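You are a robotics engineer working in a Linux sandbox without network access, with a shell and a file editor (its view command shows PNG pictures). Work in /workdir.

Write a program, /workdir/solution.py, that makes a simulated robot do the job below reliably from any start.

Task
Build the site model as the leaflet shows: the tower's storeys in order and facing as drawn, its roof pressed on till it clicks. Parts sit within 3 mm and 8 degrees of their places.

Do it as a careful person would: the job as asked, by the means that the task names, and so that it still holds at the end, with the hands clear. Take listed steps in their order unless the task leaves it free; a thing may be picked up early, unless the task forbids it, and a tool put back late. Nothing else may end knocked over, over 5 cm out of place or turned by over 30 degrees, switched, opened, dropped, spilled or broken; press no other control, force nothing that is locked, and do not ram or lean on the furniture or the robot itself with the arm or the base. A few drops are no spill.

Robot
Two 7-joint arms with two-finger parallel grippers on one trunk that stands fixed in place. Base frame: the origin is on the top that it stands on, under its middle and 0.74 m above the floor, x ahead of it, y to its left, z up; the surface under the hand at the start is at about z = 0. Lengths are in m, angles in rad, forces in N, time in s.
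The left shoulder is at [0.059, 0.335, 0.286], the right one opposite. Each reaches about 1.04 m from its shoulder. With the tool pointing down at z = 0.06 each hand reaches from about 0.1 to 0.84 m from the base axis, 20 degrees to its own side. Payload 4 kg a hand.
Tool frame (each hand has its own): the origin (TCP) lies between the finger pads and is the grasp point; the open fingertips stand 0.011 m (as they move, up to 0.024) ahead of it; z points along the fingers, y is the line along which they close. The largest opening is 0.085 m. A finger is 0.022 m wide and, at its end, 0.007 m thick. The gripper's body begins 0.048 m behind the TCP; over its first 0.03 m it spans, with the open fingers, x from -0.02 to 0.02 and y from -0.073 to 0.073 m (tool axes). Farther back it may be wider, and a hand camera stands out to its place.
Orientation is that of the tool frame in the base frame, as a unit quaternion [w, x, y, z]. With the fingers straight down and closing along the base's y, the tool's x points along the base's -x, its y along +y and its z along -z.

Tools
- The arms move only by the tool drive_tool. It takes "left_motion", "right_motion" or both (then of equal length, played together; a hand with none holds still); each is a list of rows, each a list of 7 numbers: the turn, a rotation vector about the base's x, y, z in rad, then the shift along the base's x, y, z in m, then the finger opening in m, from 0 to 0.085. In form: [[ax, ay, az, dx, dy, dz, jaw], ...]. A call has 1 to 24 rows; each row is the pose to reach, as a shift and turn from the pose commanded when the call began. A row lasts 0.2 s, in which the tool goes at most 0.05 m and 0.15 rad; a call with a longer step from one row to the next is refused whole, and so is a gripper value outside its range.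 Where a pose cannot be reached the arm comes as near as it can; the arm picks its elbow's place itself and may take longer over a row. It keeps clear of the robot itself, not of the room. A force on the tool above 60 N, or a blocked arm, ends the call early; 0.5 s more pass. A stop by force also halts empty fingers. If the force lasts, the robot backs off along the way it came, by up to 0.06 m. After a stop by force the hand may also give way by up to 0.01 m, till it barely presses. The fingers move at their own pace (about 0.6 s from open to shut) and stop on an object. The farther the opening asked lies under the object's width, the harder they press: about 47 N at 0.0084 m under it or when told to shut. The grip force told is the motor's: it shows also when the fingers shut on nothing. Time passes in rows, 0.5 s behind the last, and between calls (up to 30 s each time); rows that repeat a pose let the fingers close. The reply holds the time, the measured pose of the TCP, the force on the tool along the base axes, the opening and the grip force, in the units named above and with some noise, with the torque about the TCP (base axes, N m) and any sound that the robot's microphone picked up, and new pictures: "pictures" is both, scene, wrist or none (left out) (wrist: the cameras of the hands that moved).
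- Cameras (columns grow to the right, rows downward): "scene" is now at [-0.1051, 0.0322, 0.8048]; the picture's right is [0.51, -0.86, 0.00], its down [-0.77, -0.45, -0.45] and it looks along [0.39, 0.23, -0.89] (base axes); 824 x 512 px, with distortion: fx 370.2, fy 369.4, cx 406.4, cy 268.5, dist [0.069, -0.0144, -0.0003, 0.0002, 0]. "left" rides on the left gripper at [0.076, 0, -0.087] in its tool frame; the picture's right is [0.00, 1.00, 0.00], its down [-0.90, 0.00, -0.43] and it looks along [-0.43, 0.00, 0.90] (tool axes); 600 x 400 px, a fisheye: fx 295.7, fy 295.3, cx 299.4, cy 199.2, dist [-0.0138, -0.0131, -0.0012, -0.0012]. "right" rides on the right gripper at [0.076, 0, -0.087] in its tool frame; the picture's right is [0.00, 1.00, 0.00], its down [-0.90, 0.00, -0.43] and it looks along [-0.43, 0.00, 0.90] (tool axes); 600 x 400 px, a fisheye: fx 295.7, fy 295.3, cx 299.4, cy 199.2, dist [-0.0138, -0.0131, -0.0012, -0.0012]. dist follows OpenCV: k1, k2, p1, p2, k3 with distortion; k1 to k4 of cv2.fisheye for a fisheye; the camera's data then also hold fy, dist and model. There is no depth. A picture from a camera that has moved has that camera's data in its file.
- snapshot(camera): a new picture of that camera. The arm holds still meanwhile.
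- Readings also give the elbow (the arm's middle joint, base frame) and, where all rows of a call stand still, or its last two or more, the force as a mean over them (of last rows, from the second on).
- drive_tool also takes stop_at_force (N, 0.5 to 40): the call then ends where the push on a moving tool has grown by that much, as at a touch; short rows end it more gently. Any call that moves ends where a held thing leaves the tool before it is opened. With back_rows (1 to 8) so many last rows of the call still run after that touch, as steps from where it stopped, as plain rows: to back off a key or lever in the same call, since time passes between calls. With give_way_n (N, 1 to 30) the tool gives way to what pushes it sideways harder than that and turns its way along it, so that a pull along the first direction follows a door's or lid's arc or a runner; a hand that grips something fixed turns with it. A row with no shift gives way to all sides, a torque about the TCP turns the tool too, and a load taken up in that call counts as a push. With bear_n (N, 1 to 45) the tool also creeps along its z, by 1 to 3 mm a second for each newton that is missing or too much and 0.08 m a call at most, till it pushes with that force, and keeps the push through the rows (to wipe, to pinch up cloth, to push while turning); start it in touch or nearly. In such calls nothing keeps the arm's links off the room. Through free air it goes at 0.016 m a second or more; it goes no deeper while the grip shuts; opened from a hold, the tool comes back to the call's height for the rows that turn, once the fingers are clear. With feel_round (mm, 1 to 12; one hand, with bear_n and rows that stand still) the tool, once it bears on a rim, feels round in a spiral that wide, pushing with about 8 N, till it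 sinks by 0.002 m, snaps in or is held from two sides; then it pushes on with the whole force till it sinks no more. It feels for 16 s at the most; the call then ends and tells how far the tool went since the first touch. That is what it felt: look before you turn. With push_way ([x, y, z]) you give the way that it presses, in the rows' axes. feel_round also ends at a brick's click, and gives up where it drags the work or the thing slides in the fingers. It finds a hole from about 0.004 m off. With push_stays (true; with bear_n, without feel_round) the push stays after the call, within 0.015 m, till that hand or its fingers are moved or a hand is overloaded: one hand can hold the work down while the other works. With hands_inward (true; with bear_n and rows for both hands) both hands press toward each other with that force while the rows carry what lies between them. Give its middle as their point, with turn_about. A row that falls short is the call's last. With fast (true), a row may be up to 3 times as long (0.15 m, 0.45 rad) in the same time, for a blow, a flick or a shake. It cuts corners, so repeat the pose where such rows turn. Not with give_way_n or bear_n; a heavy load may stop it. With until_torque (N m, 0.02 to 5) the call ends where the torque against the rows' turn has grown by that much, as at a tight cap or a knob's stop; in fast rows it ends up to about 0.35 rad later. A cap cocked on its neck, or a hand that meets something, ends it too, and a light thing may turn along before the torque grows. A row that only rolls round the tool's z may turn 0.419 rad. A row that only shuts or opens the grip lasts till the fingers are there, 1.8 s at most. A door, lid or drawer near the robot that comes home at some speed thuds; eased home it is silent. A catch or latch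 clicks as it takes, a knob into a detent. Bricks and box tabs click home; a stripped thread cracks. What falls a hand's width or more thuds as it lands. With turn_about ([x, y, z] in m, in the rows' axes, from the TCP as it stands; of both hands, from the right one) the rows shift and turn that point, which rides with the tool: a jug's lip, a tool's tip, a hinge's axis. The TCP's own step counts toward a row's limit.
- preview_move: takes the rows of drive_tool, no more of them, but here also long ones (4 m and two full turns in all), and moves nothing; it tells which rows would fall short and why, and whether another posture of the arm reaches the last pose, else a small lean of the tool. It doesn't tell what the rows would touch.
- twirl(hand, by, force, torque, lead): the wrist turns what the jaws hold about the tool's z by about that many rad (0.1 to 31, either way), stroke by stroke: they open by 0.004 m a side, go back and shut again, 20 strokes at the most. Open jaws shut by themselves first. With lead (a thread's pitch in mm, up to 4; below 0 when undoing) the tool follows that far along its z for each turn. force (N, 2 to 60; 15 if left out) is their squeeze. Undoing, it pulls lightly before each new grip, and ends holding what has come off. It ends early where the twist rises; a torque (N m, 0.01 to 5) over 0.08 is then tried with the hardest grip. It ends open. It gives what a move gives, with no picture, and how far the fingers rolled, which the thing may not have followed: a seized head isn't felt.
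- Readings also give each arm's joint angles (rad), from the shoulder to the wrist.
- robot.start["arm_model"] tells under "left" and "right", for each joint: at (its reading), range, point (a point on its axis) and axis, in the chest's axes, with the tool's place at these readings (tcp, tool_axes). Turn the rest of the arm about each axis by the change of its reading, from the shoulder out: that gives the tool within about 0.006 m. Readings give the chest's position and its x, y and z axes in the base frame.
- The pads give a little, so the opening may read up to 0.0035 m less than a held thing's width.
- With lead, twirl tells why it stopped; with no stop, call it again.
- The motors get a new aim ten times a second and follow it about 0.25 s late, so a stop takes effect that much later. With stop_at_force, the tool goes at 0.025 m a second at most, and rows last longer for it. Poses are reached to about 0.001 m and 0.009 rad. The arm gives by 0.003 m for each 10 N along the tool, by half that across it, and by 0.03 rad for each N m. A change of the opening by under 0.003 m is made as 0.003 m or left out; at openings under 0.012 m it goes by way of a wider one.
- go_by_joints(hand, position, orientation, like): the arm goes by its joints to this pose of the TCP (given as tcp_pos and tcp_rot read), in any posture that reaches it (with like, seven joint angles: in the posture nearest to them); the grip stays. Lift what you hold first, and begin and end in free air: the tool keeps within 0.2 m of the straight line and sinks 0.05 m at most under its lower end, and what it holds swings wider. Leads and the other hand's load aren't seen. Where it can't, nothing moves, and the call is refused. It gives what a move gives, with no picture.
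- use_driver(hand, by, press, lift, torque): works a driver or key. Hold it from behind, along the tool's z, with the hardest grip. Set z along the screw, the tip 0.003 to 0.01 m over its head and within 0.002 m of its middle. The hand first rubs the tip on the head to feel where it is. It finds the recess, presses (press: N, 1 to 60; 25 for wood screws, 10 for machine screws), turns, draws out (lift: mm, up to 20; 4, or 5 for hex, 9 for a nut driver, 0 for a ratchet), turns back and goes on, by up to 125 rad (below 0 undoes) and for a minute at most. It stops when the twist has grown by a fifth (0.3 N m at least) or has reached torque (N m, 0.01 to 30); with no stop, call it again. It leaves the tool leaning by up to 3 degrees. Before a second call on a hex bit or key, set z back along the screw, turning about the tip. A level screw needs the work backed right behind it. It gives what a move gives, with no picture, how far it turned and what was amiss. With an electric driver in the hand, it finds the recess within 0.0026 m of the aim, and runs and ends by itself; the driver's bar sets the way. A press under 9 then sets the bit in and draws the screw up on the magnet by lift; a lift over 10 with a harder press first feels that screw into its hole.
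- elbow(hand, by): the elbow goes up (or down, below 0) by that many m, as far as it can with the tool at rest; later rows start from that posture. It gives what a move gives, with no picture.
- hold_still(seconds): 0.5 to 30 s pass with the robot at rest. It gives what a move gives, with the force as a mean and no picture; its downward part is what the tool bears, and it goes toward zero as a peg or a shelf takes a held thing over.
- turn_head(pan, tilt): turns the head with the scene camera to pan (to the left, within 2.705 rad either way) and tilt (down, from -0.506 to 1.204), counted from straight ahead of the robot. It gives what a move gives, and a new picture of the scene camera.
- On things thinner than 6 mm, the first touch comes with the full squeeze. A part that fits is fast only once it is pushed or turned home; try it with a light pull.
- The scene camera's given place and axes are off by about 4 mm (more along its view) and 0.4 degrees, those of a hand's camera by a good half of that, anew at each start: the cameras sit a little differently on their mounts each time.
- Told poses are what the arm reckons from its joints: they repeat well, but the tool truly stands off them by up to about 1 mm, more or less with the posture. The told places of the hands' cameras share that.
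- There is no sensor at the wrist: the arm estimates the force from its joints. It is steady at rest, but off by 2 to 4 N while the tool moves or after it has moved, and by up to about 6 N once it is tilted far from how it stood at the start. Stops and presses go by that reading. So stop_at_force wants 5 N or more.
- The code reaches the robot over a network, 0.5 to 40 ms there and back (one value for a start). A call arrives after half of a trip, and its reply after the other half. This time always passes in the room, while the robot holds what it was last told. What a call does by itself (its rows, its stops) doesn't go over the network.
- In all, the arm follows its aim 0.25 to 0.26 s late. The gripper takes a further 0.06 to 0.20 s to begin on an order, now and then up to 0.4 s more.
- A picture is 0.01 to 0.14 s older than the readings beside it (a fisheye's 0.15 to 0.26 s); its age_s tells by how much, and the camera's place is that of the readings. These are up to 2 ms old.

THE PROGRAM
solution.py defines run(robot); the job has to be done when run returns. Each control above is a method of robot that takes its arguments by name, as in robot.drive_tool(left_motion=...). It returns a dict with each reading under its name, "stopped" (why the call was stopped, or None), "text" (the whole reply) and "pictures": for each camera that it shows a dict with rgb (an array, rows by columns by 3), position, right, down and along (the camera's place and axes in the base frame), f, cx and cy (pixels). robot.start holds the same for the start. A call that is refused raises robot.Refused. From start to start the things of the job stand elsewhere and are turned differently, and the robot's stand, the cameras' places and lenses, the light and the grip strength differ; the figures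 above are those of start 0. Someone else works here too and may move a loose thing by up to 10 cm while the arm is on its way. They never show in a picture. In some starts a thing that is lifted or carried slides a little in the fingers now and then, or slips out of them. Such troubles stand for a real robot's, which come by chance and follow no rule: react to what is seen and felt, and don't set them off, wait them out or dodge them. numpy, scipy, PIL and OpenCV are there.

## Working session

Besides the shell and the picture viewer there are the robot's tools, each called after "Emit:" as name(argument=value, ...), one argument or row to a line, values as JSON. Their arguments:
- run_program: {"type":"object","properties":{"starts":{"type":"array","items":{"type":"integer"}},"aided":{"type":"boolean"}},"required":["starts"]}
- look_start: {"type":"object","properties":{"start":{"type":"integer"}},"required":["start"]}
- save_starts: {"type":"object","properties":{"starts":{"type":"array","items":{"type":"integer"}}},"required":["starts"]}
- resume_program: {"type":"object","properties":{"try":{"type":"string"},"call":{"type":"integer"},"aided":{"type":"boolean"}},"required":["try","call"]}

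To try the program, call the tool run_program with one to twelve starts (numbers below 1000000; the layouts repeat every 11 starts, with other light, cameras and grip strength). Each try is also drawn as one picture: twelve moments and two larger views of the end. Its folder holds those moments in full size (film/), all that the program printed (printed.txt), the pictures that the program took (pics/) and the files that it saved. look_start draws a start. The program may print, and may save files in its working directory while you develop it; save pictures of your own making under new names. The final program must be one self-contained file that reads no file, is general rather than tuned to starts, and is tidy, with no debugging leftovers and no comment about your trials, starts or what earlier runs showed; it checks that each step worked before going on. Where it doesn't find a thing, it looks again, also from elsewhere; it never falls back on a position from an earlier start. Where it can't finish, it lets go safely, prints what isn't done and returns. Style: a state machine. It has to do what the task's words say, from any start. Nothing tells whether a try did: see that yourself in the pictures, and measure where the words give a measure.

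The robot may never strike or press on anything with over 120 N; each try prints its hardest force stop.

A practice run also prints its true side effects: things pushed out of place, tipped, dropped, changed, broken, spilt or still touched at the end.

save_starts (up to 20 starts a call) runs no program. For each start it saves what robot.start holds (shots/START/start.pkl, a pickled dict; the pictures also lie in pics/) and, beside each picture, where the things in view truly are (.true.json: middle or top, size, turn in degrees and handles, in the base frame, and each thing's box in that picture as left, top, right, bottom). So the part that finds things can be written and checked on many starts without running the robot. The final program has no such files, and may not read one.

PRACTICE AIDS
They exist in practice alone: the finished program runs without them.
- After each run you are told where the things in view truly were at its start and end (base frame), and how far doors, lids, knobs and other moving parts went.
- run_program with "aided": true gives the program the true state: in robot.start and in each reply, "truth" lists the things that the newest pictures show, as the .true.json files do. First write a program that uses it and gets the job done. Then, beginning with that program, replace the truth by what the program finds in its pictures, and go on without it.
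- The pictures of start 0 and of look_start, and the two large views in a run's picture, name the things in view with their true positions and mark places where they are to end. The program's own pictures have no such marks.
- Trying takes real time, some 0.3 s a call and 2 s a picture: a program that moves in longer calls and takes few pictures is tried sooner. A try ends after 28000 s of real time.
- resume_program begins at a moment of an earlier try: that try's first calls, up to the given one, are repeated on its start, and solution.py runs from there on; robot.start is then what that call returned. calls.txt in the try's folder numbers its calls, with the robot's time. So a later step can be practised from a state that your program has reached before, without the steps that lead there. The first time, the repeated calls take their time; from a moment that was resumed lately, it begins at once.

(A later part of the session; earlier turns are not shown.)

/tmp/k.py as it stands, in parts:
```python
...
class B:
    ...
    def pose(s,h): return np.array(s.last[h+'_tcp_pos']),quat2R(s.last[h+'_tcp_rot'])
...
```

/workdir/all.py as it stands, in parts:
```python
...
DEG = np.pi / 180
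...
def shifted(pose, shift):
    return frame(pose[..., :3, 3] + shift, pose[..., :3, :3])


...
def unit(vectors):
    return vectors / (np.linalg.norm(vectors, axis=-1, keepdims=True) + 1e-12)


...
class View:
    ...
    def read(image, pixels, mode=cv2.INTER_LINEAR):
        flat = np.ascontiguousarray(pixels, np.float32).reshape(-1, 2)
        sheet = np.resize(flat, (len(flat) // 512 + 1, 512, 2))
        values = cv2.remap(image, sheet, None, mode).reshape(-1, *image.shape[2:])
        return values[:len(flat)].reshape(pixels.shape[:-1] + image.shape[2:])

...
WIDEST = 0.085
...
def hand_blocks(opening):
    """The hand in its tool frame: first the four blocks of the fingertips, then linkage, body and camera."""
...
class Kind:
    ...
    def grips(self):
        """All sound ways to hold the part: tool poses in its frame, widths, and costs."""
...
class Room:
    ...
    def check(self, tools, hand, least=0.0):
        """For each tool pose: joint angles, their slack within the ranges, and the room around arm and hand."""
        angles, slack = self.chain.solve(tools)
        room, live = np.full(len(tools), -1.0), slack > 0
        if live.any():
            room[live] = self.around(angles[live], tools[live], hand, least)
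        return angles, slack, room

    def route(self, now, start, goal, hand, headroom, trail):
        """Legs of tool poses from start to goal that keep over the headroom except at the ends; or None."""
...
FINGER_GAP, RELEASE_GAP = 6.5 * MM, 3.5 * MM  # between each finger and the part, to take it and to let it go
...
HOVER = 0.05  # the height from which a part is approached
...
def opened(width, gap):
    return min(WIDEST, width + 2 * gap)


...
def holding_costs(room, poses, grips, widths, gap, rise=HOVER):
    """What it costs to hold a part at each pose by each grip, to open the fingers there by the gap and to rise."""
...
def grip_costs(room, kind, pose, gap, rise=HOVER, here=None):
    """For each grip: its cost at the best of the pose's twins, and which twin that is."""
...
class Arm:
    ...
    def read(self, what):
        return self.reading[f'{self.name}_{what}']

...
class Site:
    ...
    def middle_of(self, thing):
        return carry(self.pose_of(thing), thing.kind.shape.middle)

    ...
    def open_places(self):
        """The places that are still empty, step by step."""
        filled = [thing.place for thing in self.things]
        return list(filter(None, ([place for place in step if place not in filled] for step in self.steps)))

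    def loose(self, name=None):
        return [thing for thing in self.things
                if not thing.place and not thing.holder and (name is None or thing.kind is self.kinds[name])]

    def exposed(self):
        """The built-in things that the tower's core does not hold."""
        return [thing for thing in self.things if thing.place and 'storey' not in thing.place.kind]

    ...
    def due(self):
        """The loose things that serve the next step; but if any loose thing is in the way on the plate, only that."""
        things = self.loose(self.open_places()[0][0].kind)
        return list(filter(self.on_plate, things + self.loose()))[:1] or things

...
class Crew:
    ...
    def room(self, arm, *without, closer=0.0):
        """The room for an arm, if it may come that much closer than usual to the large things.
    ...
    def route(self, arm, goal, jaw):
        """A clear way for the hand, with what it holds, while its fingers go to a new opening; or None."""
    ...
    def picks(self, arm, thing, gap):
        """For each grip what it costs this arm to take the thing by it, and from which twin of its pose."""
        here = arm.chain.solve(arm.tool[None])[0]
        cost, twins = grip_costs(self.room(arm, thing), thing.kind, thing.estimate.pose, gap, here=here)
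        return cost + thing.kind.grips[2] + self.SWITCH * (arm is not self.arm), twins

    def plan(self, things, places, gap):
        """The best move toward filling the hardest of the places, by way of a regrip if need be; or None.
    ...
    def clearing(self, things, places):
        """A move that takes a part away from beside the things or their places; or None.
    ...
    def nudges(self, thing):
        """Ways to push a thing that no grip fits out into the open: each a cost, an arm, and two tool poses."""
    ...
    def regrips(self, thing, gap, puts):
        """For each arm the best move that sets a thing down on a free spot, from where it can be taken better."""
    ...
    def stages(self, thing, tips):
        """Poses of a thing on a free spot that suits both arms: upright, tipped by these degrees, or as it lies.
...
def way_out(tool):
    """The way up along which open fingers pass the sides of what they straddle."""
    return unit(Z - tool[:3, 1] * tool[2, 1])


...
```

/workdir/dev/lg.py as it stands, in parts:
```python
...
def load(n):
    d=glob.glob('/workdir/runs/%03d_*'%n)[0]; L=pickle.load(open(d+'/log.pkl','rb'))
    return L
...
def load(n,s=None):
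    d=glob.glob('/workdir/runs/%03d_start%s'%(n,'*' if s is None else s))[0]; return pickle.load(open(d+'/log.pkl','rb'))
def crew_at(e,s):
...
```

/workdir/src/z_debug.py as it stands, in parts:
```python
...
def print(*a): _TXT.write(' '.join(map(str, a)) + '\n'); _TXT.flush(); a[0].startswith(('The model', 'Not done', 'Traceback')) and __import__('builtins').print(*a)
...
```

View /workdir/v/a.png

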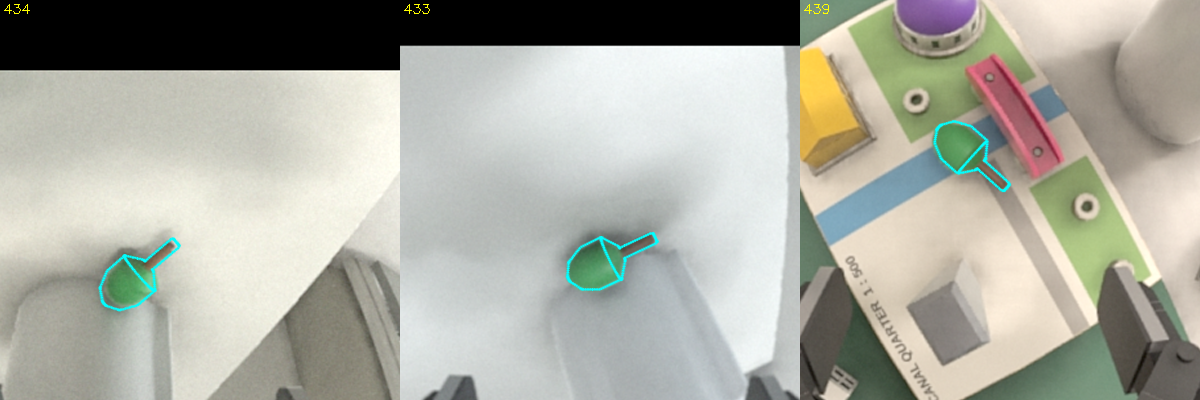

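```bash
cd /workdir && cat > /tmp/a.py <<'E'
exec(open('/workdir/dev/lg.py').read())
np.set_printoptions(precision=4)
L=load(57,439); i=[i for i,e in enumerate(L) if e['time']>400 and e['state']=='recover'][0]; e=L[i]
C=crew_at(e,439); S=C.site; t=S.due()[0]; print(S.middle_of(t), t.estimate.pose[:3,2], C.arm.name)
for arm in C.arms:
    print(arm.name,'tree picks',np.isfinite(C.picks(arm,t,RELEASE_GAP)[0]).sum(), 'w/o each',[(o.name,int(np.isfinite(grip_costs(C.room(arm,t,o),t.kind,t.estimate.pose,RELEASE_GAP)[0]).sum())) for o in S.exposed()])
    for o in S.exposed(): print('   ',o.name,np.linalg.norm(S.middle_of(o)-S.middle_of(t)).round(3),np.isfinite(C.picks(arm,o,RELEASE_GAP)[0]).sum(),np.isfinite(grip_costs(C.room(arm,t,o),o.kind,o.estimate.pose,RELEASE_GAP)[0]).sum())
for st in (.05,.035,.025):
    STROKE=st; c=time.process_time(); N=sorted(C.nudges(t),key=lambda n:n[0]); print(st,len(N),[(round(n[0],1),n[1].name,n[2][:3,3].round(3),n[3][:3,3].round(3)) for n in N[:2]],time.process_time()-c)
for s in (433,434):
    L=load(57,s); e=[e for e in L if e['time']>(470 if s==433 else 355)][0]
    C=crew_at(e,s); S=C.site; t=S.due()[0]; print(s,S.middle_of(t), t.estimate.pose[:3,2])
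    if s==434: C.picks=lambda *a:(np.array([np.inf]),0)
    for st in (.05,.025):
        STROKE=st; N=sorted(C.nudges(t),key=lambda n:n[0]); print(st,len(N),[(round(n[0],1),n[1].name,n[2][:3,3].round(3),n[3][:3,3].round(3)) for n in N[:3]])
E
python3 /tmp/a.py; grep -n "def pedestal" -A8 src/g_arm.py;  grep -n "def links" -A8 src/g_arm.py; grep -n "def head_blocks" -A8 src/*.py | cut -d- -f2-; grep -n "def hand_blocks" -A16 src/e_hand.py
```

```text
[ 0.2212 -0.3455  0.0385] [ 0.3137 -0.9495 -0.0026] left
left tree picks 0 w/o each [('hall', 0), ('dome', 0), ('bridge', 30)]
    hall 0.094 74 74
    dome 0.094 70 70
    bridge 0.032 94 126
right tree picks 0 w/o each [('hall', 0), ('dome', 0), ('bridge', 18)]
    hall 0.094 264 264
    dome 0.094 64 64
    bridge 0.032 20 50
0.05 0 [] 1.0762139739999999
0.035 0 [] 1.5244878960000001
0.025 0 [] 1.5181916609999995
433 [0.05   0.2706 0.0119] [ 0.9991  0.0341 -0.0239]
0.05 7 [(np.float64(1.6), 'right', array([0.101, 0.261, 0.032]), array([0.043, 0.246, 0.032])), (np.float64(2.9), 'right', array([0.1  , 0.252, 0.032]), array([0.039, 0.252, 0.032])), (np.float64(3.9), 'right', array([0.012, 0.252, 0.032]), array([0.089, 0.252, 0.032]))]
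0.025 7 [(np.float64(5.0), 'right', array([0.101, 0.261, 0.032]), array([0.055, 0.249, 0.032])), (np.float64(5.7), 'right', array([0.1  , 0.252, 0.032]), array([0.052, 0.252, 0.032])), (np.float64(6.5), 'right', array([0.012, 0.252, 0.032]), array([0.077, 0.252, 0.032]))]
434 [0.0426 0.2619 0.0118] [ 0.3472  0.9371 -0.0356]
0.05 10 [(np.float64(0.4), 'right', array([0.083, 0.251, 0.032]), array([0.026, 0.251, 0.032])), (np.float64(2.5), 'right', array([0.08 , 0.243, 0.032]), array([0.025, 0.258, 0.032])), (np.float64(3.7), 'right', array([0.086, 0.252, 0.03 ]), array([0.028, 0.252, 0.03 ]))]
0.025 12 [(np.float64(3.6), 'right', array([0.083, 0.251, 0.032]), array([0.039, 0.251, 0.032])), (np.float64(5.0), 'right', array([0.08 , 0.243, 0.032]), array([0.037, 0.254, 0.032])), (np.float64(7.0), 'right', array([0.086, 0.252, 0.03 ]), array([0.041, 0.252, 0.03 ]))]
55:    def pedestal(self):
56-        shoulder = self.foot + Z * self.points[1, 2]
57-        return Blocks.rod(self.foot - 0.1 * Z, shoulder, 0.055) + Blocks.rod(shoulder, shoulder, 0.085)
58-
59-
60-def head_blocks():
61-    """The mast that bears the head."""
62-    return (Blocks.rod(-0.1 * Z, 0.035 * Z, 0.06) + Blocks.of((-115, 78), (-36, 36), (82, 118), 10)
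63-            + Blocks.rod(0.1 * Z, np.array([-0.13, 0, 0.85]), 0.032))
50:    def links(self, angles):
51-        """Upper arm, forearm and wrist as blocks: first all upper arms, then all forearms, then all wrists."""
52-        shoulder, elbow, wrist = self.forward(angles)[1]
53-        return Blocks.rod(shoulder, elbow, 0.055) + Blocks.rod(elbow, wrist, 0.055) + Blocks.rod(wrist, wrist, 0.068)
54-
55-    def pedestal(self):
56-        shoulder = self.foot + Z * self.points[1, 2]
57-        return Blocks.rod(self.foot - 0.1 * Z, shoulder, 0.055) + Blocks.rod(shoulder, shoulder, 0.085)
58-
src/g_arm.py:60:def head_blocks():
61-    """The mast that bears the head."""
62-    return (Blocks.rod(-0.1 * Z, 0.035 * Z, 0.06) + Blocks.of((-115, 78), (-36, 36), (82, 118), 10)
63-            + Blocks.rod(0.1 * Z, np.array([-0.13, 0, 0.85]), 0.032))
64-
65-
66-class Room:
67-    """What one arm has to keep clear of: small things that it works among, and large ones that it only passes.
68-
91:def hand_blocks(opening):
92-    """The hand in its tool frame: first the four blocks of the fingertips, then linkage, body and camera."""
93-    inner, tip = opening / MM / 2, fingertip(opening) / MM
94-
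95-    def link(start, end, width, thickness):
96-        way = np.subtract(end, start)
97-        pose = frame(np.r_[0, start] * MM, turn(-X * np.arctan2(*way)))
98-        return Blocks.of((-width / 2, width / 2), (-thickness / 2, thickness / 2), (-5, np.hypot(*way) + 5), 3, pose)
99-
100-    swing = np.arctan2(37, 44) - np.arctan2(inner - 5.7, tip + 33) - 0.12
101-    crank = (30.6 + 31.7 * np.cos(swing), -83.5 + 31.7 * np.sin(swing))
102-    tips = Blocks.of((-11, 11), (inner, inner + 8), (tip - 38, tip)) + Blocks.of(
103-        (-11, 11), (inner + 4, inner + 14), (tip - 40, tip - 5), 2)
104-    links = (link((13, -77.5), (inner + 7.5, tip - 44.5), 39, 12) + link(crank, (inner + 25.5, tip - 51), 30, 14)
105-             + link((inner + 8, tip - 42), (inner + 25, tip - 50), 28, 14) + link((30.6, -83.5), crank, 30, 16))
106-    mirror = frame(axes=turn(Z * np.pi))
107-    return (tips + tips.at(mirror) + links + links.at(mirror)
```

```bash
cd /workdir && cat > /tmp/a.py <<'E'
exec(open('/workdir/dev/lg.py').read())
np.set_printoptions(precision=3)
L=load(57,439); i=[i for i,e in enumerate(L) if e['time']>400 and e['state']=='recover'][0]; e=L[i]
C=crew_at(e,439); S=C.site; t=S.due()[0]; o=[o for o in S.exposed() if o.name=='bridge'][0]
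st=C.stages(o,()); print(st[0][:3,3],len(st))
for m in C.regrips(o,RELEASE_GAP,{}): print(m.arm.name,m.cost)
print(C.clearing([t],S.open_places()[0]))
print([(x.name,S.middle_of(x).round(3)) for x in S.loose()])
E
python3 /tmp/a.py; grep -n "make_room" runs/057_start439/debug.txt | head -3; grep -n "bridge\|pink" runs/057_start439/debug.txt | cut -c1-160 | head
```

```text
[ 0.288 -0.109  0.008] 24
left inf
right inf
None
[('tree', array([ 0.211, -0.623,  0.032])), ('tree', array([ 0.196, -0.551,  0.032])), ('orange storey', array([ 0.371, -0.176,  0.019])), ('teal storey', array([ 0.035, -0.114,  0.011])), ('blue storey', array([ 0.221, -0.035,  0.02 ])), ('roof', array([ 0.317, -0.026,  0.025])), ('white storey', array([ 0.384, -0.279,  0.019])), ('white storey', array([ 0.088, -0.187,  0.012])), ('tree', array([ 0.221, -0.345,  0.039]))]
73:[253.9] make_room (cpu 0.2) 
79:[288.3] make_room (cpu 0.2) 
85:[322.3] make_room (cpu 0.2) 
8:    pink [ 405. -543.   15.] yaw -9 tilt 11 m0.75 c0.85
33:[ 97.2] choose (cpu 0.6) >>> pink right cost 14.0 w18 tilt -15 STAGE [ 0.29 -0.11  0.01] at [ 405. -543.   15.] up 0.98
40:[120.3] choose (cpu 0.9) >>> pink left cost 8.7 w18 tilt 22 direct at [ 288. -108.   17.] up 1.00
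56:    #30 in place pink: True off [-0.    0.63  0.83 -0.16 -0.17  0.77] m0.93 s65
68:    #34 in place pink: True off [-0.59 -0.06  0.15  0.12  0.67  0.76] m0.76 s41
```

```bash
cd /workdir && cat >> /tmp/a.py <<'E'
kind=o.kind
for arm in C.arms:
    pick,tw=C.picks(arm,o,RELEASE_GAP); ok=np.isfinite(pick)
    tilt=np.arccos(-kind.grips[0][:,2,2])/DEG
    print(arm.name,'pick tilts',np.unique(tilt[ok].round()),'heights',np.unique((kind.grips[0][ok,2,3]*1e3).round()),'widths',np.unique(kind.grips[1][ok]))
    h=holding_costs(C.room(arm,o),st,kind.grips[0],kind.grips[1],RELEASE_GAP).min(0); ok2=np.isfinite(h)
    print('   stage tilts',np.unique(tilt[ok2].round()),'heights',np.unique((kind.grips[0][ok2,2,3]*1e3).round()),'both',(ok&ok2).sum())
S.things.remove(t)
for m in C.regrips(o,RELEASE_GAP,{}): print('w/o stray',m.arm.name,m.cost)
E
python3 /tmp/a.py | tail -6
```

```text
left pick tilts [ 0.  8. 15.] heights [10. 12. 13. 14. 15. 16. 17.] widths [0.07]
   stage tilts [ 0.  8. 15. 22. 23. 30. 52. 60.] heights [24. 26. 27. 29. 30. 31.] both 0
right pick tilts [22. 23. 30. 52.] heights [12. 14. 15. 17. 23.] widths [0.018 0.07 ]
   stage tilts [ 0.  8. 15. 22. 23. 30. 52.] heights [26. 27. 29. 30. 31.] both 0
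w/o stray left 38.947014305681705
w/o stray right 41.11160992459292
```

```bash
cd /workdir && awk '/^\[413.8\] examine/{f=1} f' runs/057_start433/debug.txt | grep -E ">>>|^[a-z_]+:|nudge|examine|~|search" | cut -c1-170 | head -30; cat > /tmp/a.py <<'E'
exec(open('/workdir/dev/lg.py').read())
np.set_printoptions(precision=4)
L=load(57,434); e=[e for e in L if e['time']>355][0]
C=crew_at(e,434); S=C.site; t=S.loose('tree')[0]; arm=C.arms[1]
m=C.plan([t],S.open_places()[0],FINGER_GAP); jaw=opened(m.width,m.gap)
hov=shifted(m.pick,way_out(m.pick)*HOVER); room=C.room(arm)
print('room narrow',room.check(hov[None],hand_blocks(jaw),-1)[2],'wide',room.check(hov[None],hand_blocks(WIDEST),-1)[2])
arm.reading['right_opening']=jaw; print('narrow route',C.route(arm,hov,jaw) is not None)
for d in ((0,-1,0),(1,-1,0),(1,0,0),(-1,0,0),(0,-1,1)):
    print(d,[round(float(room.check(shifted(hov,unit(np.array(d,float))*h)[None],hand_blocks(jaw),-1)[2][0]),4) for h in (.01,.02,.04,.06,.1)])
E
python3 /tmp/a.py; grep -n "def at" -A6 src/*.py | head -12
```

```text
[413.8] examine (cpu 0.3) green [ 50. 271.  12.] up -0.02 m0.87
[425.9] make_room (cpu 1.6) >>> teal left cost 33.4 w42 tilt 0 STAGE [0.26 0.03 0.01] at [251.  -7.  20.] up 1.00
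[456.0] examine (cpu 0.3) green [ 50. 271.  12.] up -0.02 m0.87
    nudge right to [101. 261.  32.]: False F [-0.4, -0.1, -2.0]
    nudge right to [ 43. 246.  32.]: True F [0.1, 0.2, -2.9]
    nudge right to [ 43. 246.  32.]: True F [0.4, -0.3, -2.9]
nudge: the green part cannot be pushed that way
[505.4] examine (cpu 0.3) green [ 50. 271.  12.] up -0.02 m0.87
    nudge right to [107. 263.  30.]: False F [1.0, -0.3, -2.7]
    nudge right to [ 48. 247.  30.]: False F [3.0, 0.3, -3.5]
[518.3] nudge (cpu 1.9) 
[543.4] examine (cpu 0.3) green [ 50. 271.  12.] up -0.02 m0.87
    nudge right to [107. 263.  30.]: False F [0.2, -0.1, -1.6]
    nudge right to [ 48. 247.  30.]: False F [2.2, -0.1, -2.6]
[554.7] nudge (cpu 1.8) 
[578.7] examine (cpu 0.3) green [ 50. 271.  12.] up -0.02 m0.87
    nudge right to [107. 263.  30.]: False F [0.9, -0.7, -2.7]
    nudge right to [ 48. 247.  30.]: False F [1.4, 0.6, -2.3]
[590.0] nudge (cpu 1.8) 
[614.6] examine (cpu 0.3) green [ 50. 271.  12.] up -0.02 m0.87
    nudge right to [107. 263.  30.]: False F [1.1, 0.0, -2.6]
    nudge right to [ 48. 247.  30.]: False F [2.6, 0.2, -3.1]
[625.9] nudge (cpu 1.8) 
[650.6] examine (cpu 0.3) green [ 50. 271.  12.] up -0.02 m0.87
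    nudge right to [107. 263.  30.]: False F [0.3, -0.2, -1.5]
    nudge right to [ 48. 247.  30.]: False F [1.8, -0.6, -3.5]
[662.1] nudge (cpu 1.9) 
[687.0] examine (cpu 0.3) green [ 50. 271.  12.] up -0.02 m0.87
    nudge right to [107. 263.  30.]: False F [-0.2, -0.6, -2.8]
    nudge right to [ 48. 247.  30.]: False F [1.2, -0.1, -3.0]
room narrow [0.0033] wide [0.0033]
narrow route False
(0, -1, 0) [0.0061, 0.0052, 0.0032, 0.0009, -0.0061]
(1, -1, 0) [0.0054, 0.0077, 0.0139, 0.0187, 0.0146]
(1, 0, 0) [0.0015, 0.0002, 0.0001, 0.0015, 0.0066]
(-1, 0, 0) [0.0035, 0.0002, -0.0065, -0.0131, -0.0258]
(0, -1, 1) [0.0065, 0.0061, 0.0052, 0.0043, 0.0024]
src/e_hand.py:34:    def at(self, pose, margin=0.0):
src/e_hand.py-35-        """The blocks at one pose, or at each of many, padded by a margin."""
src/e_hand.py-36-        poses = (pose[..., None, :, :] @ self.poses).reshape(-1, 4, 4)
src/e_hand.py-37-        copies = len(poses) // len(self.poses)
src/e_hand.py-38-        return Blocks(poses, np.tile(self.halves, (copies, 1)), np.tile(self.radii, copies) + margin)
src/e_hand.py-39-
src/e_hand.py-40-    def gaps(self, other, far=0.03):
```

```bash
cd /workdir; wc -l src/*.py solution.py; ls backup; cat dev/mk.sh; python3 dev/lint.py
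```

```text
   109 src/a_geometry.py
   173 src/b_kit.py
   128 src/c_view.py
   159 src/d_fit.py
   117 src/e_hand.py
   121 src/f_parts.py
   167 src/g_arm.py
    75 src/h_plan.py
   216 src/i_find.py
   144 src/j_drive.py
   221 src/k_site.py
   287 src/l_crew.py
   429 src/m_build.py
   150 src/z_debug.py
  2496 solution.py
  4992 total
final_v1.py
src_v1
src_v2
#!/bin/sh
cd /workdir; if [ "$1" = final ]; then cat src/[a-y]_*.py > solution.py; else cat src/[a-z]_*.py > solution.py; fi; python3 -m py_compile solution.py && wc -l solution.py
never read: ['_']
no docstring: ['bridge_shape', 'plate_shape', 'storey', 'passable']
```

```bash
cd /workdir; cat src/l_crew.py
```

```text
# ------------------------------------------------------------------ both arms

class Move:
    """One carry of a thing: by which arm and grip, from which twin of its pose, with what gap beside it, and where to.

    The goal is told in the plate's frame if there is a place, else in the base frame.
    """

    def __init__(self, thing, arm, index, twin, gap, place, goal, cost):
        self.thing, self.kind, self.arm, self.gap, self.cost = thing, thing.kind, arm, gap, cost
        self.grip, self.width = thing.kind.grips[0][index], thing.kind.grips[1][index]
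        self.twin, self.place, self.goal = twin, place, goal

    @property
    def pick(self):
        return self.thing.estimate.pose @ self.twin @ self.grip

    @property
    def entry(self):
        return self.place.entry if self.place else 0.0


def cheapest(moves):
    return min(moves, key=lambda move: move.cost)


class Crew:
    """The two arms, of which one works while the other is parked: their ways, their views and their grips."""

    HEADROOM = 0.068  # the height over which a hand travels
    SWITCH = 1.2  # what it costs to change arms
    WOUND = 1.2  # the angle of the third joint from which an arm is too far from the planned postures

    def __init__(self, robot):
        self.arms = [Arm(robot, name) for name in ('left', 'right')]
        self.site = Site([arm.chain for arm in self.arms])
        self.arm = None

    def other(self, arm):
        return self.arms[arm is self.arms[0]]

    def room(self, arm, *without, closer=0.0):
        """The room for an arm, if it may come that much closer than usual to the large things.

        While it is not the working arm, the one that is counts as parked.
        """
        site, other = self.site, self.other(arm)
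        tool, angles = other.tool, other.angles[None]
        if other is self.arm:
            tool = self.parking(other)
            angles = other.chain.solve(tool[None])[0]
        small = site.bench.small_blocks() if site.bench else Blocks.of((-2000, 2000), (-2000, 2000), (-100, 0))
        for thing in site.things:
            if thing not in without and not thing.holder:
                small += thing.kind.blocks.at(site.pose_of(thing))
        large = (head_blocks() + other.chain.pedestal() + other.chain.links(angles).at(np.eye(4), 0.015)
                 + Blocks.of((-100, 100), (-80, 80), (-310, 25), 50, tool))
        if site.bench:
            large += site.bench.large_blocks()
        return Room(arm.chain, small, large.at(np.eye(4), -closer), arm.shunned)

    def route(self, arm, goal, jaw):
        """A clear way for the hand, with what it holds, while its fingers go to a new opening; or None."""
        hand = hand_blocks(min(arm.opening, WIDEST))
        if arm.held:
            hand += arm.held.kind.blocks.at(arm.held.estimate.pose)
        elif abs(jaw - arm.opening) > 5 * MM:
            hand += hand_blocks(jaw)[:12]
        headroom = self.HEADROOM if self.site.bench else 0.2
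        return self.room(arm).route(arm.angles, arm.tool, goal, hand, headroom, arm.trail)

    def travel(self, arm, goal, jaw=None):
        """Take the hand to a pose in free air. Tells whether there was a way; if held up on it, go back."""
        arm.raise_elbow()
        if abs(arm.angles[2]) > self.WOUND:
            arm.unwind()
        legs = self.route(arm, goal, jaw or arm.jaw)
        if legs:
            arm.jaw, arm.trail = jaw or arm.jaw, [leg[-1] for leg in reversed(legs)] + arm.trail[:30]
            try:
                arm.follow(legs, 0.03 if arm.held else 0.045)
            except HeldUp:
                arm.shunned.append(goal)
                arm.retrace(legs)
                raise
        return bool(legs)

    def parking(self, arm):
        """A pose high up and to the arm's own side, as far as the walls allow."""
        foot = arm.chain.foot
        middle = self.site.bench.board[1, 3] if self.site.bench else -foot[1]
        aside = np.clip(1.7 * foot[1], middle - 0.62, middle + 0.62) - foot[1]
        bearing = np.arcsin(aside / 0.3)
        return frame(foot + (0.3 * np.cos(bearing), aside, 0.45), turn(Z * bearing) @ turn(X * np.pi))

    def park(self, arm):
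        goal = self.parking(arm)
        if np.linalg.norm(difference(goal, arm.tool)[:3]) > 0.02 and not self.travel(arm, goal):
            raise Trouble(f'the {arm.name} arm has no clear way to park')

    def use(self, arm):
        """Make this arm the working one, with its camera calibrated. Gives the views that this took."""
        if arm is not self.arm:
            self.park(self.other(arm))
            self.arm = arm
        return [] if arm.calibrated else self.calibrate_camera()

    def lookouts(self, arm, point, distance, bearing, slant):
        """The few best tool poses from which an arm's camera sees a point, at about that slant from above.

        bearing, counted from the arm's own direction, is the side of the hand on which the camera should be.
        """
        room = self.room(arm)
        axes, yaw, _, roll = pointing_down(np.arange(-180, 180, 15), np.arange(-45, 31, 15), (-20, 0, 20))
        sight = axes @ unit(np.array([-0.3, 0, 0.95]))
        tools = frame(point - distance * sight - axes @ CAMERA, axes)
        angles, slack, room_left = room.check(tools, hand_blocks(WIDEST), 0.014)
        hidden = Blocks.rod(point - 0.045 * sight, point - distance * sight, 0).gaps(room.small) < 5 * MM
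        cost = (3 * (np.arccos(-sight[:, 2]) - slant) ** 2 + ramp(slack, 0.3, 0) + np.abs(roll) + 1.5 * hidden
                + 0.25 * np.abs(angles - arm.chain.solve(arm.tool[None])[0]).max(1) + room.wariness(tools))
        if bearing is not None:
            cost += 2 * (1 - np.cos(yaw - bearing - np.arctan2(*(point - arm.chain.foot)[1::-1])))
        cost[(room_left < 0.014) | (tools[:, 2, 3] < self.HEADROOM + 0.025)] = np.inf
        return [tools[k] for k in np.argsort(cost)[:4] if np.isfinite(cost[k])]

    def look_at(self, point, distance, bearing=None, slant=0.0):
        """The working arm's view of a point, in a list; it is empty if the hand cannot get there."""
        for tool in self.lookouts(self.arm, point, distance, bearing, slant):
            if self.travel(self.arm, tool, WIDEST):
                return [self.arm.look()]
        return []

    def look_aslant(self, point, distance, bearing):
        """A view of a point from one side, in a list: by the other arm, if the working one cannot get there."""
        wish = point, distance, bearing, 0.45
        views = self.look_at(*wish)
        if not views and self.lookouts(self.other(self.arm), *wish):
            self.use(self.other(self.arm))
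            views = self.look_at(*wish)
        return views

    def calibrate_camera(self):
        """Look at the plate from three sides to learn how the working arm's camera sits on its mount."""
        arm, site = self.arm, self.site
        views, fits = [], []
        side = np.sign(np.cross(site.bench.plate.pose[:3, 3] - arm.chain.foot, arm.tool[:3, 0])[2]) or 1
        for bearing, distance in ((1.7, 0.3), (0, 0.27), (-1.7, 0.3), (-0.8, 0.34), (0.8, 0.34)):
            for view in self.look_at(site.bench.plate.pose[:3, 3], distance, side * bearing) if len(views) < 3 else []:
                if site.sight_plate(view, spread(5, 2)):
                    views.append(view)
                    fits.append(site.sight_plate(view, spread(5, 2)))
        if len(views) < 2 or not all(fits):
            raise Trouble('the plate is not in sight')
        arm.mount, pose = calibrate(views, fits)
        arm.calibrated = True
        site.bench.plate = Estimate(levelled(pose, pose[2, 3]), spread(0.5, 0.1))
        for view in views:
            view.remount(arm.mount)
        return views

    def picks(self, arm, thing, gap):
        """For each grip what it costs this arm to take the thing by it, and from which twin of its pose."""
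        here = arm.chain.solve(arm.tool[None])[0]
        cost, twins = grip_costs(self.room(arm, thing), thing.kind, thing.estimate.pose, gap, here=here)
        return cost + thing.kind.grips[2] + self.SWITCH * (arm is not self.arm), twins

    def plan(self, things, places, gap):
        """The best move toward filling the hardest of the places, by way of a regrip if need be; or None.

        A thing that is not meant for these places is only to be taken out of the way.
        """
        kind, plate = things[0].kind, self.site.bench.plate.pose
        if kind is not self.site.kinds[places[0].kind]:
            return self.removal(things[0], gap)
        puts, moves = {place: {} for place in places}, {place: [] for place in places}
        for arm in (self.arm, self.other(self.arm)):
            room, picks = self.room(arm, *things), [self.picks(arm, thing, gap) for thing in things]
            for place in places:
                cost, goals = grip_costs(room, kind, plate @ place.pose, RELEASE_GAP, max(HOVER, place.entry + 0.02))
                put = cost + view_costs(kind)
                puts[place][arm] = put + kind.grips[2]
                for thing, (pick, twins) in zip(things, picks):
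                    total = pick + put
                    k = np.argmin(total)
                    moves[place].append(Move(thing, arm, k, twins[k], gap, place, place.pose @ goals[k], total[k]))
            best = max((cheapest(moves[place]) for place in places), key=lambda move: move.cost)
            if best.cost < 3.5:
                break
        if best.cost > 6 and np.isfinite(list(puts[best.place].values())).any():
            best = cheapest([best] + [move for thing in things for move in self.regrips(thing, gap, puts[best.place])])
        return best if np.isfinite(best.cost) else None

    def removal(self, thing, gap):
        """The best move that takes a thing to a free spot; or None."""
        move = cheapest(self.regrips(thing, gap, {}))
        return move if np.isfinite(move.cost) else None

    def clearing(self, things, places):
        """A move that takes a part away from beside the things or their places; or None.

        A built-in part is taken out only for a thing that lies beside it on the plate.
        """
        site, others = self.site, [other for other in self.site.loose() if other not in things]
        needed = [site.middle_of(thing) for thing in things]
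        if site.on_plate(things[0]):
            others += site.exposed()
        else:
            needed += [(site.bench.plate.pose @ place.pose)[:3, 3] for place in places]
        away = {other: np.linalg.norm(site.middle_of(other) - needed, axis=1).min() for other in others}
        near = [other for other in sorted(away, key=away.get) if away[other] < (0.07 if other.place else 0.12)]
        return next(filter(None, (self.removal(other, RELEASE_GAP) for other in near)), None)

    def nudges(self, thing):
        """Ways to push a thing that no grip fits out into the open: each a cost, an arm, and two tool poses."""
        kind, pose = thing.kind, thing.estimate.pose
        if any(np.isfinite(self.picks(arm, thing, RELEASE_GAP)[0]).any() for arm in self.arms):
            return
        bulk = (pose @ kind.blocks.poses[0])[:3, 3]
        axes = pointing_down(np.arange(0, 360, 20), (-45, -30, 0, 30), (-25, 0, 25))[0]
        tools, widths = frame(axes @ Z * (MM - fingertip(SHUT)), axes), np.full(len(axes), SHUT)
        for arm, way in product(self.arms, turn(np.arange(0, 360, 15)[:, None] * DEG * Z) @ X):
            room, end = self.room(arm, thing, closer=5 * MM), bulk + STROKE * way + 0.02 * Z
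            path = shifted(pose, np.linspace(0, STROKE, 6)[:, None] * way + 4 * MM * Z)
            gaps = clearance(kind.blocks, path, room.small + room.large)
            if gaps.min() < min(gaps[0], 2 * MM) - 2.5 * MM:
                continue
            free = Blocks.rod(end, end, 0).gaps(room.small[2:] + room.large, 0.06)[0]
            behind = ((bulk - carry(pose, kind.shape.corners)) @ way).max() + 0.02
            for aside in np.arange(-9, 10, 3) * MM:
                stops = frame(bulk + aside * np.cross(Z, way) + np.linspace(-behind, STROKE / 2, 6)[:, None] * way)
                costs = holding_costs(self.room(arm, closer=5 * MM), stops[:1], tools, widths, 0)[0]
                live = np.isfinite(costs)
                costs[live] += holding_costs(room, stops[1:], tools[live], widths[live], 0).max(0)
                k = np.argmin(costs)
                if np.isfinite(costs[k]):
                    yield costs[k] + 400 * abs(aside) - 200 * free, arm, stops[0] @ tools[k], stops[-1] @ tools[k]

    def pressing(self, roof):
        """An arm, and a tool pose in the roof's frame that sets its fingertips on both sides of the mast."""
        axes, _, pitch, _ = pointing_down(np.arange(0, 360, 90), np.arange(-32, 33, 8))
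        edges = 11 * MM * np.sign(pitch)[:, None] * X + fingertip(STRADDLE) * Z
        tools = frame(ROOF_TOP * MM * Z - np.einsum('nij,nj->ni', axes, edges), axes)
        pose = self.site.pose_of(roof)
        for arm in (self.arm, self.other(self.arm)):
            costs = holding_costs(self.room(arm, roof), pose[None], tools, np.full(len(tools), STRADDLE), 0)[0]
            costs += 0.15 * np.abs(arm.chain.solve(pose @ tools)[0] - arm.angles).max(1)
            if np.isfinite(costs.min()):
                return arm, tools[np.argmin(costs)]
        raise Trouble('there is no way to press the roof')

    def regrips(self, thing, gap, puts):
        """For each arm the best move that sets a thing down on a free spot, from where it can be taken better."""
        kind, tips = thing.kind, (90, 110) if thing.estimate.pose[2, 2] < -0.85 else (28, 90)
        stages = self.stages(thing, () if thing.estimate.upright else tips)
        upward = stages[:, 2, 2]
        onward = np.select([upward > 0.85, stages[:, 2, :3] @ thing.estimate.pose[2, :3] < 0.95], [30.0, 40.0], 60.0)
        for arm, put in puts.items():
            costs = stage_costs(self.room(arm, thing), kind, stages, put, FINGER_GAP)
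            onward = np.minimum(onward, costs.min(1) + self.SWITCH * (arm is not self.arm))
        onward += 4 * (upward < 0.99)
        for arm in self.arms:
            pick, twins = self.picks(arm, thing, gap)
            total = stage_costs(self.room(arm, thing), kind, stages, pick, RELEASE_GAP) + onward[:, None]
            stage, k = np.unravel_index(np.argmin(total), total.shape)
            yield Move(thing, arm, k, twins[k], gap, None, stages[stage], total[stage, k] + 1.5 + thing.regrips)

    def stages(self, thing, tips):
        """Poses of a thing on a free spot that suits both arms: upright, tipped by these degrees, or as it lies.

        Let go on an edge, it settles on the nearest face.
        """
        bench, kind = self.site.bench, thing.kind
        points = carry(bench.board, box(np.arange(-185, 126, 10), np.arange(-400, 401, 10), (0,)) * MM)
        beyond = bench.off_board(points).max(1)
        points[beyond > 0, 2] = bench.table
        points = points[np.abs(beyond) > 0.75 * kind.shape.radius + 5 * MM]
        room, probes = self.room(self.arm, thing), Blocks.rod(points + 0.02 * Z, points + 0.02 * Z, 0)
        free = np.minimum(probes.gaps(room.small[2:], 0.11), probes.gaps(room.large, 0.2) - 0.06)
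        reach = np.linalg.norm(points[:, None, :2] - [arm.chain.foot[:2] for arm in self.arms], axis=2)
        spot = points[np.argmax(free - 0.3 * np.abs(reach.min(1) - 0.36) - 0.5 * np.maximum(reach.max(1) - 0.68, 0))]
        bearings = turn(np.arange(0, 360, 15)[:, None] * DEG * Z)
        rests = [turn(tip * DEG * axis) for tip in tips if kind.steady or tip > 45 for axis in (X, -X, Y, -Y)]
        if not (thing.holder or thing.estimate.upright):
            rests.append(thing.estimate.pose[:3, :3])
        return np.concatenate([kind.lying(bearings @ rest, *spot) for rest in (np.eye(3), *rests)])
```

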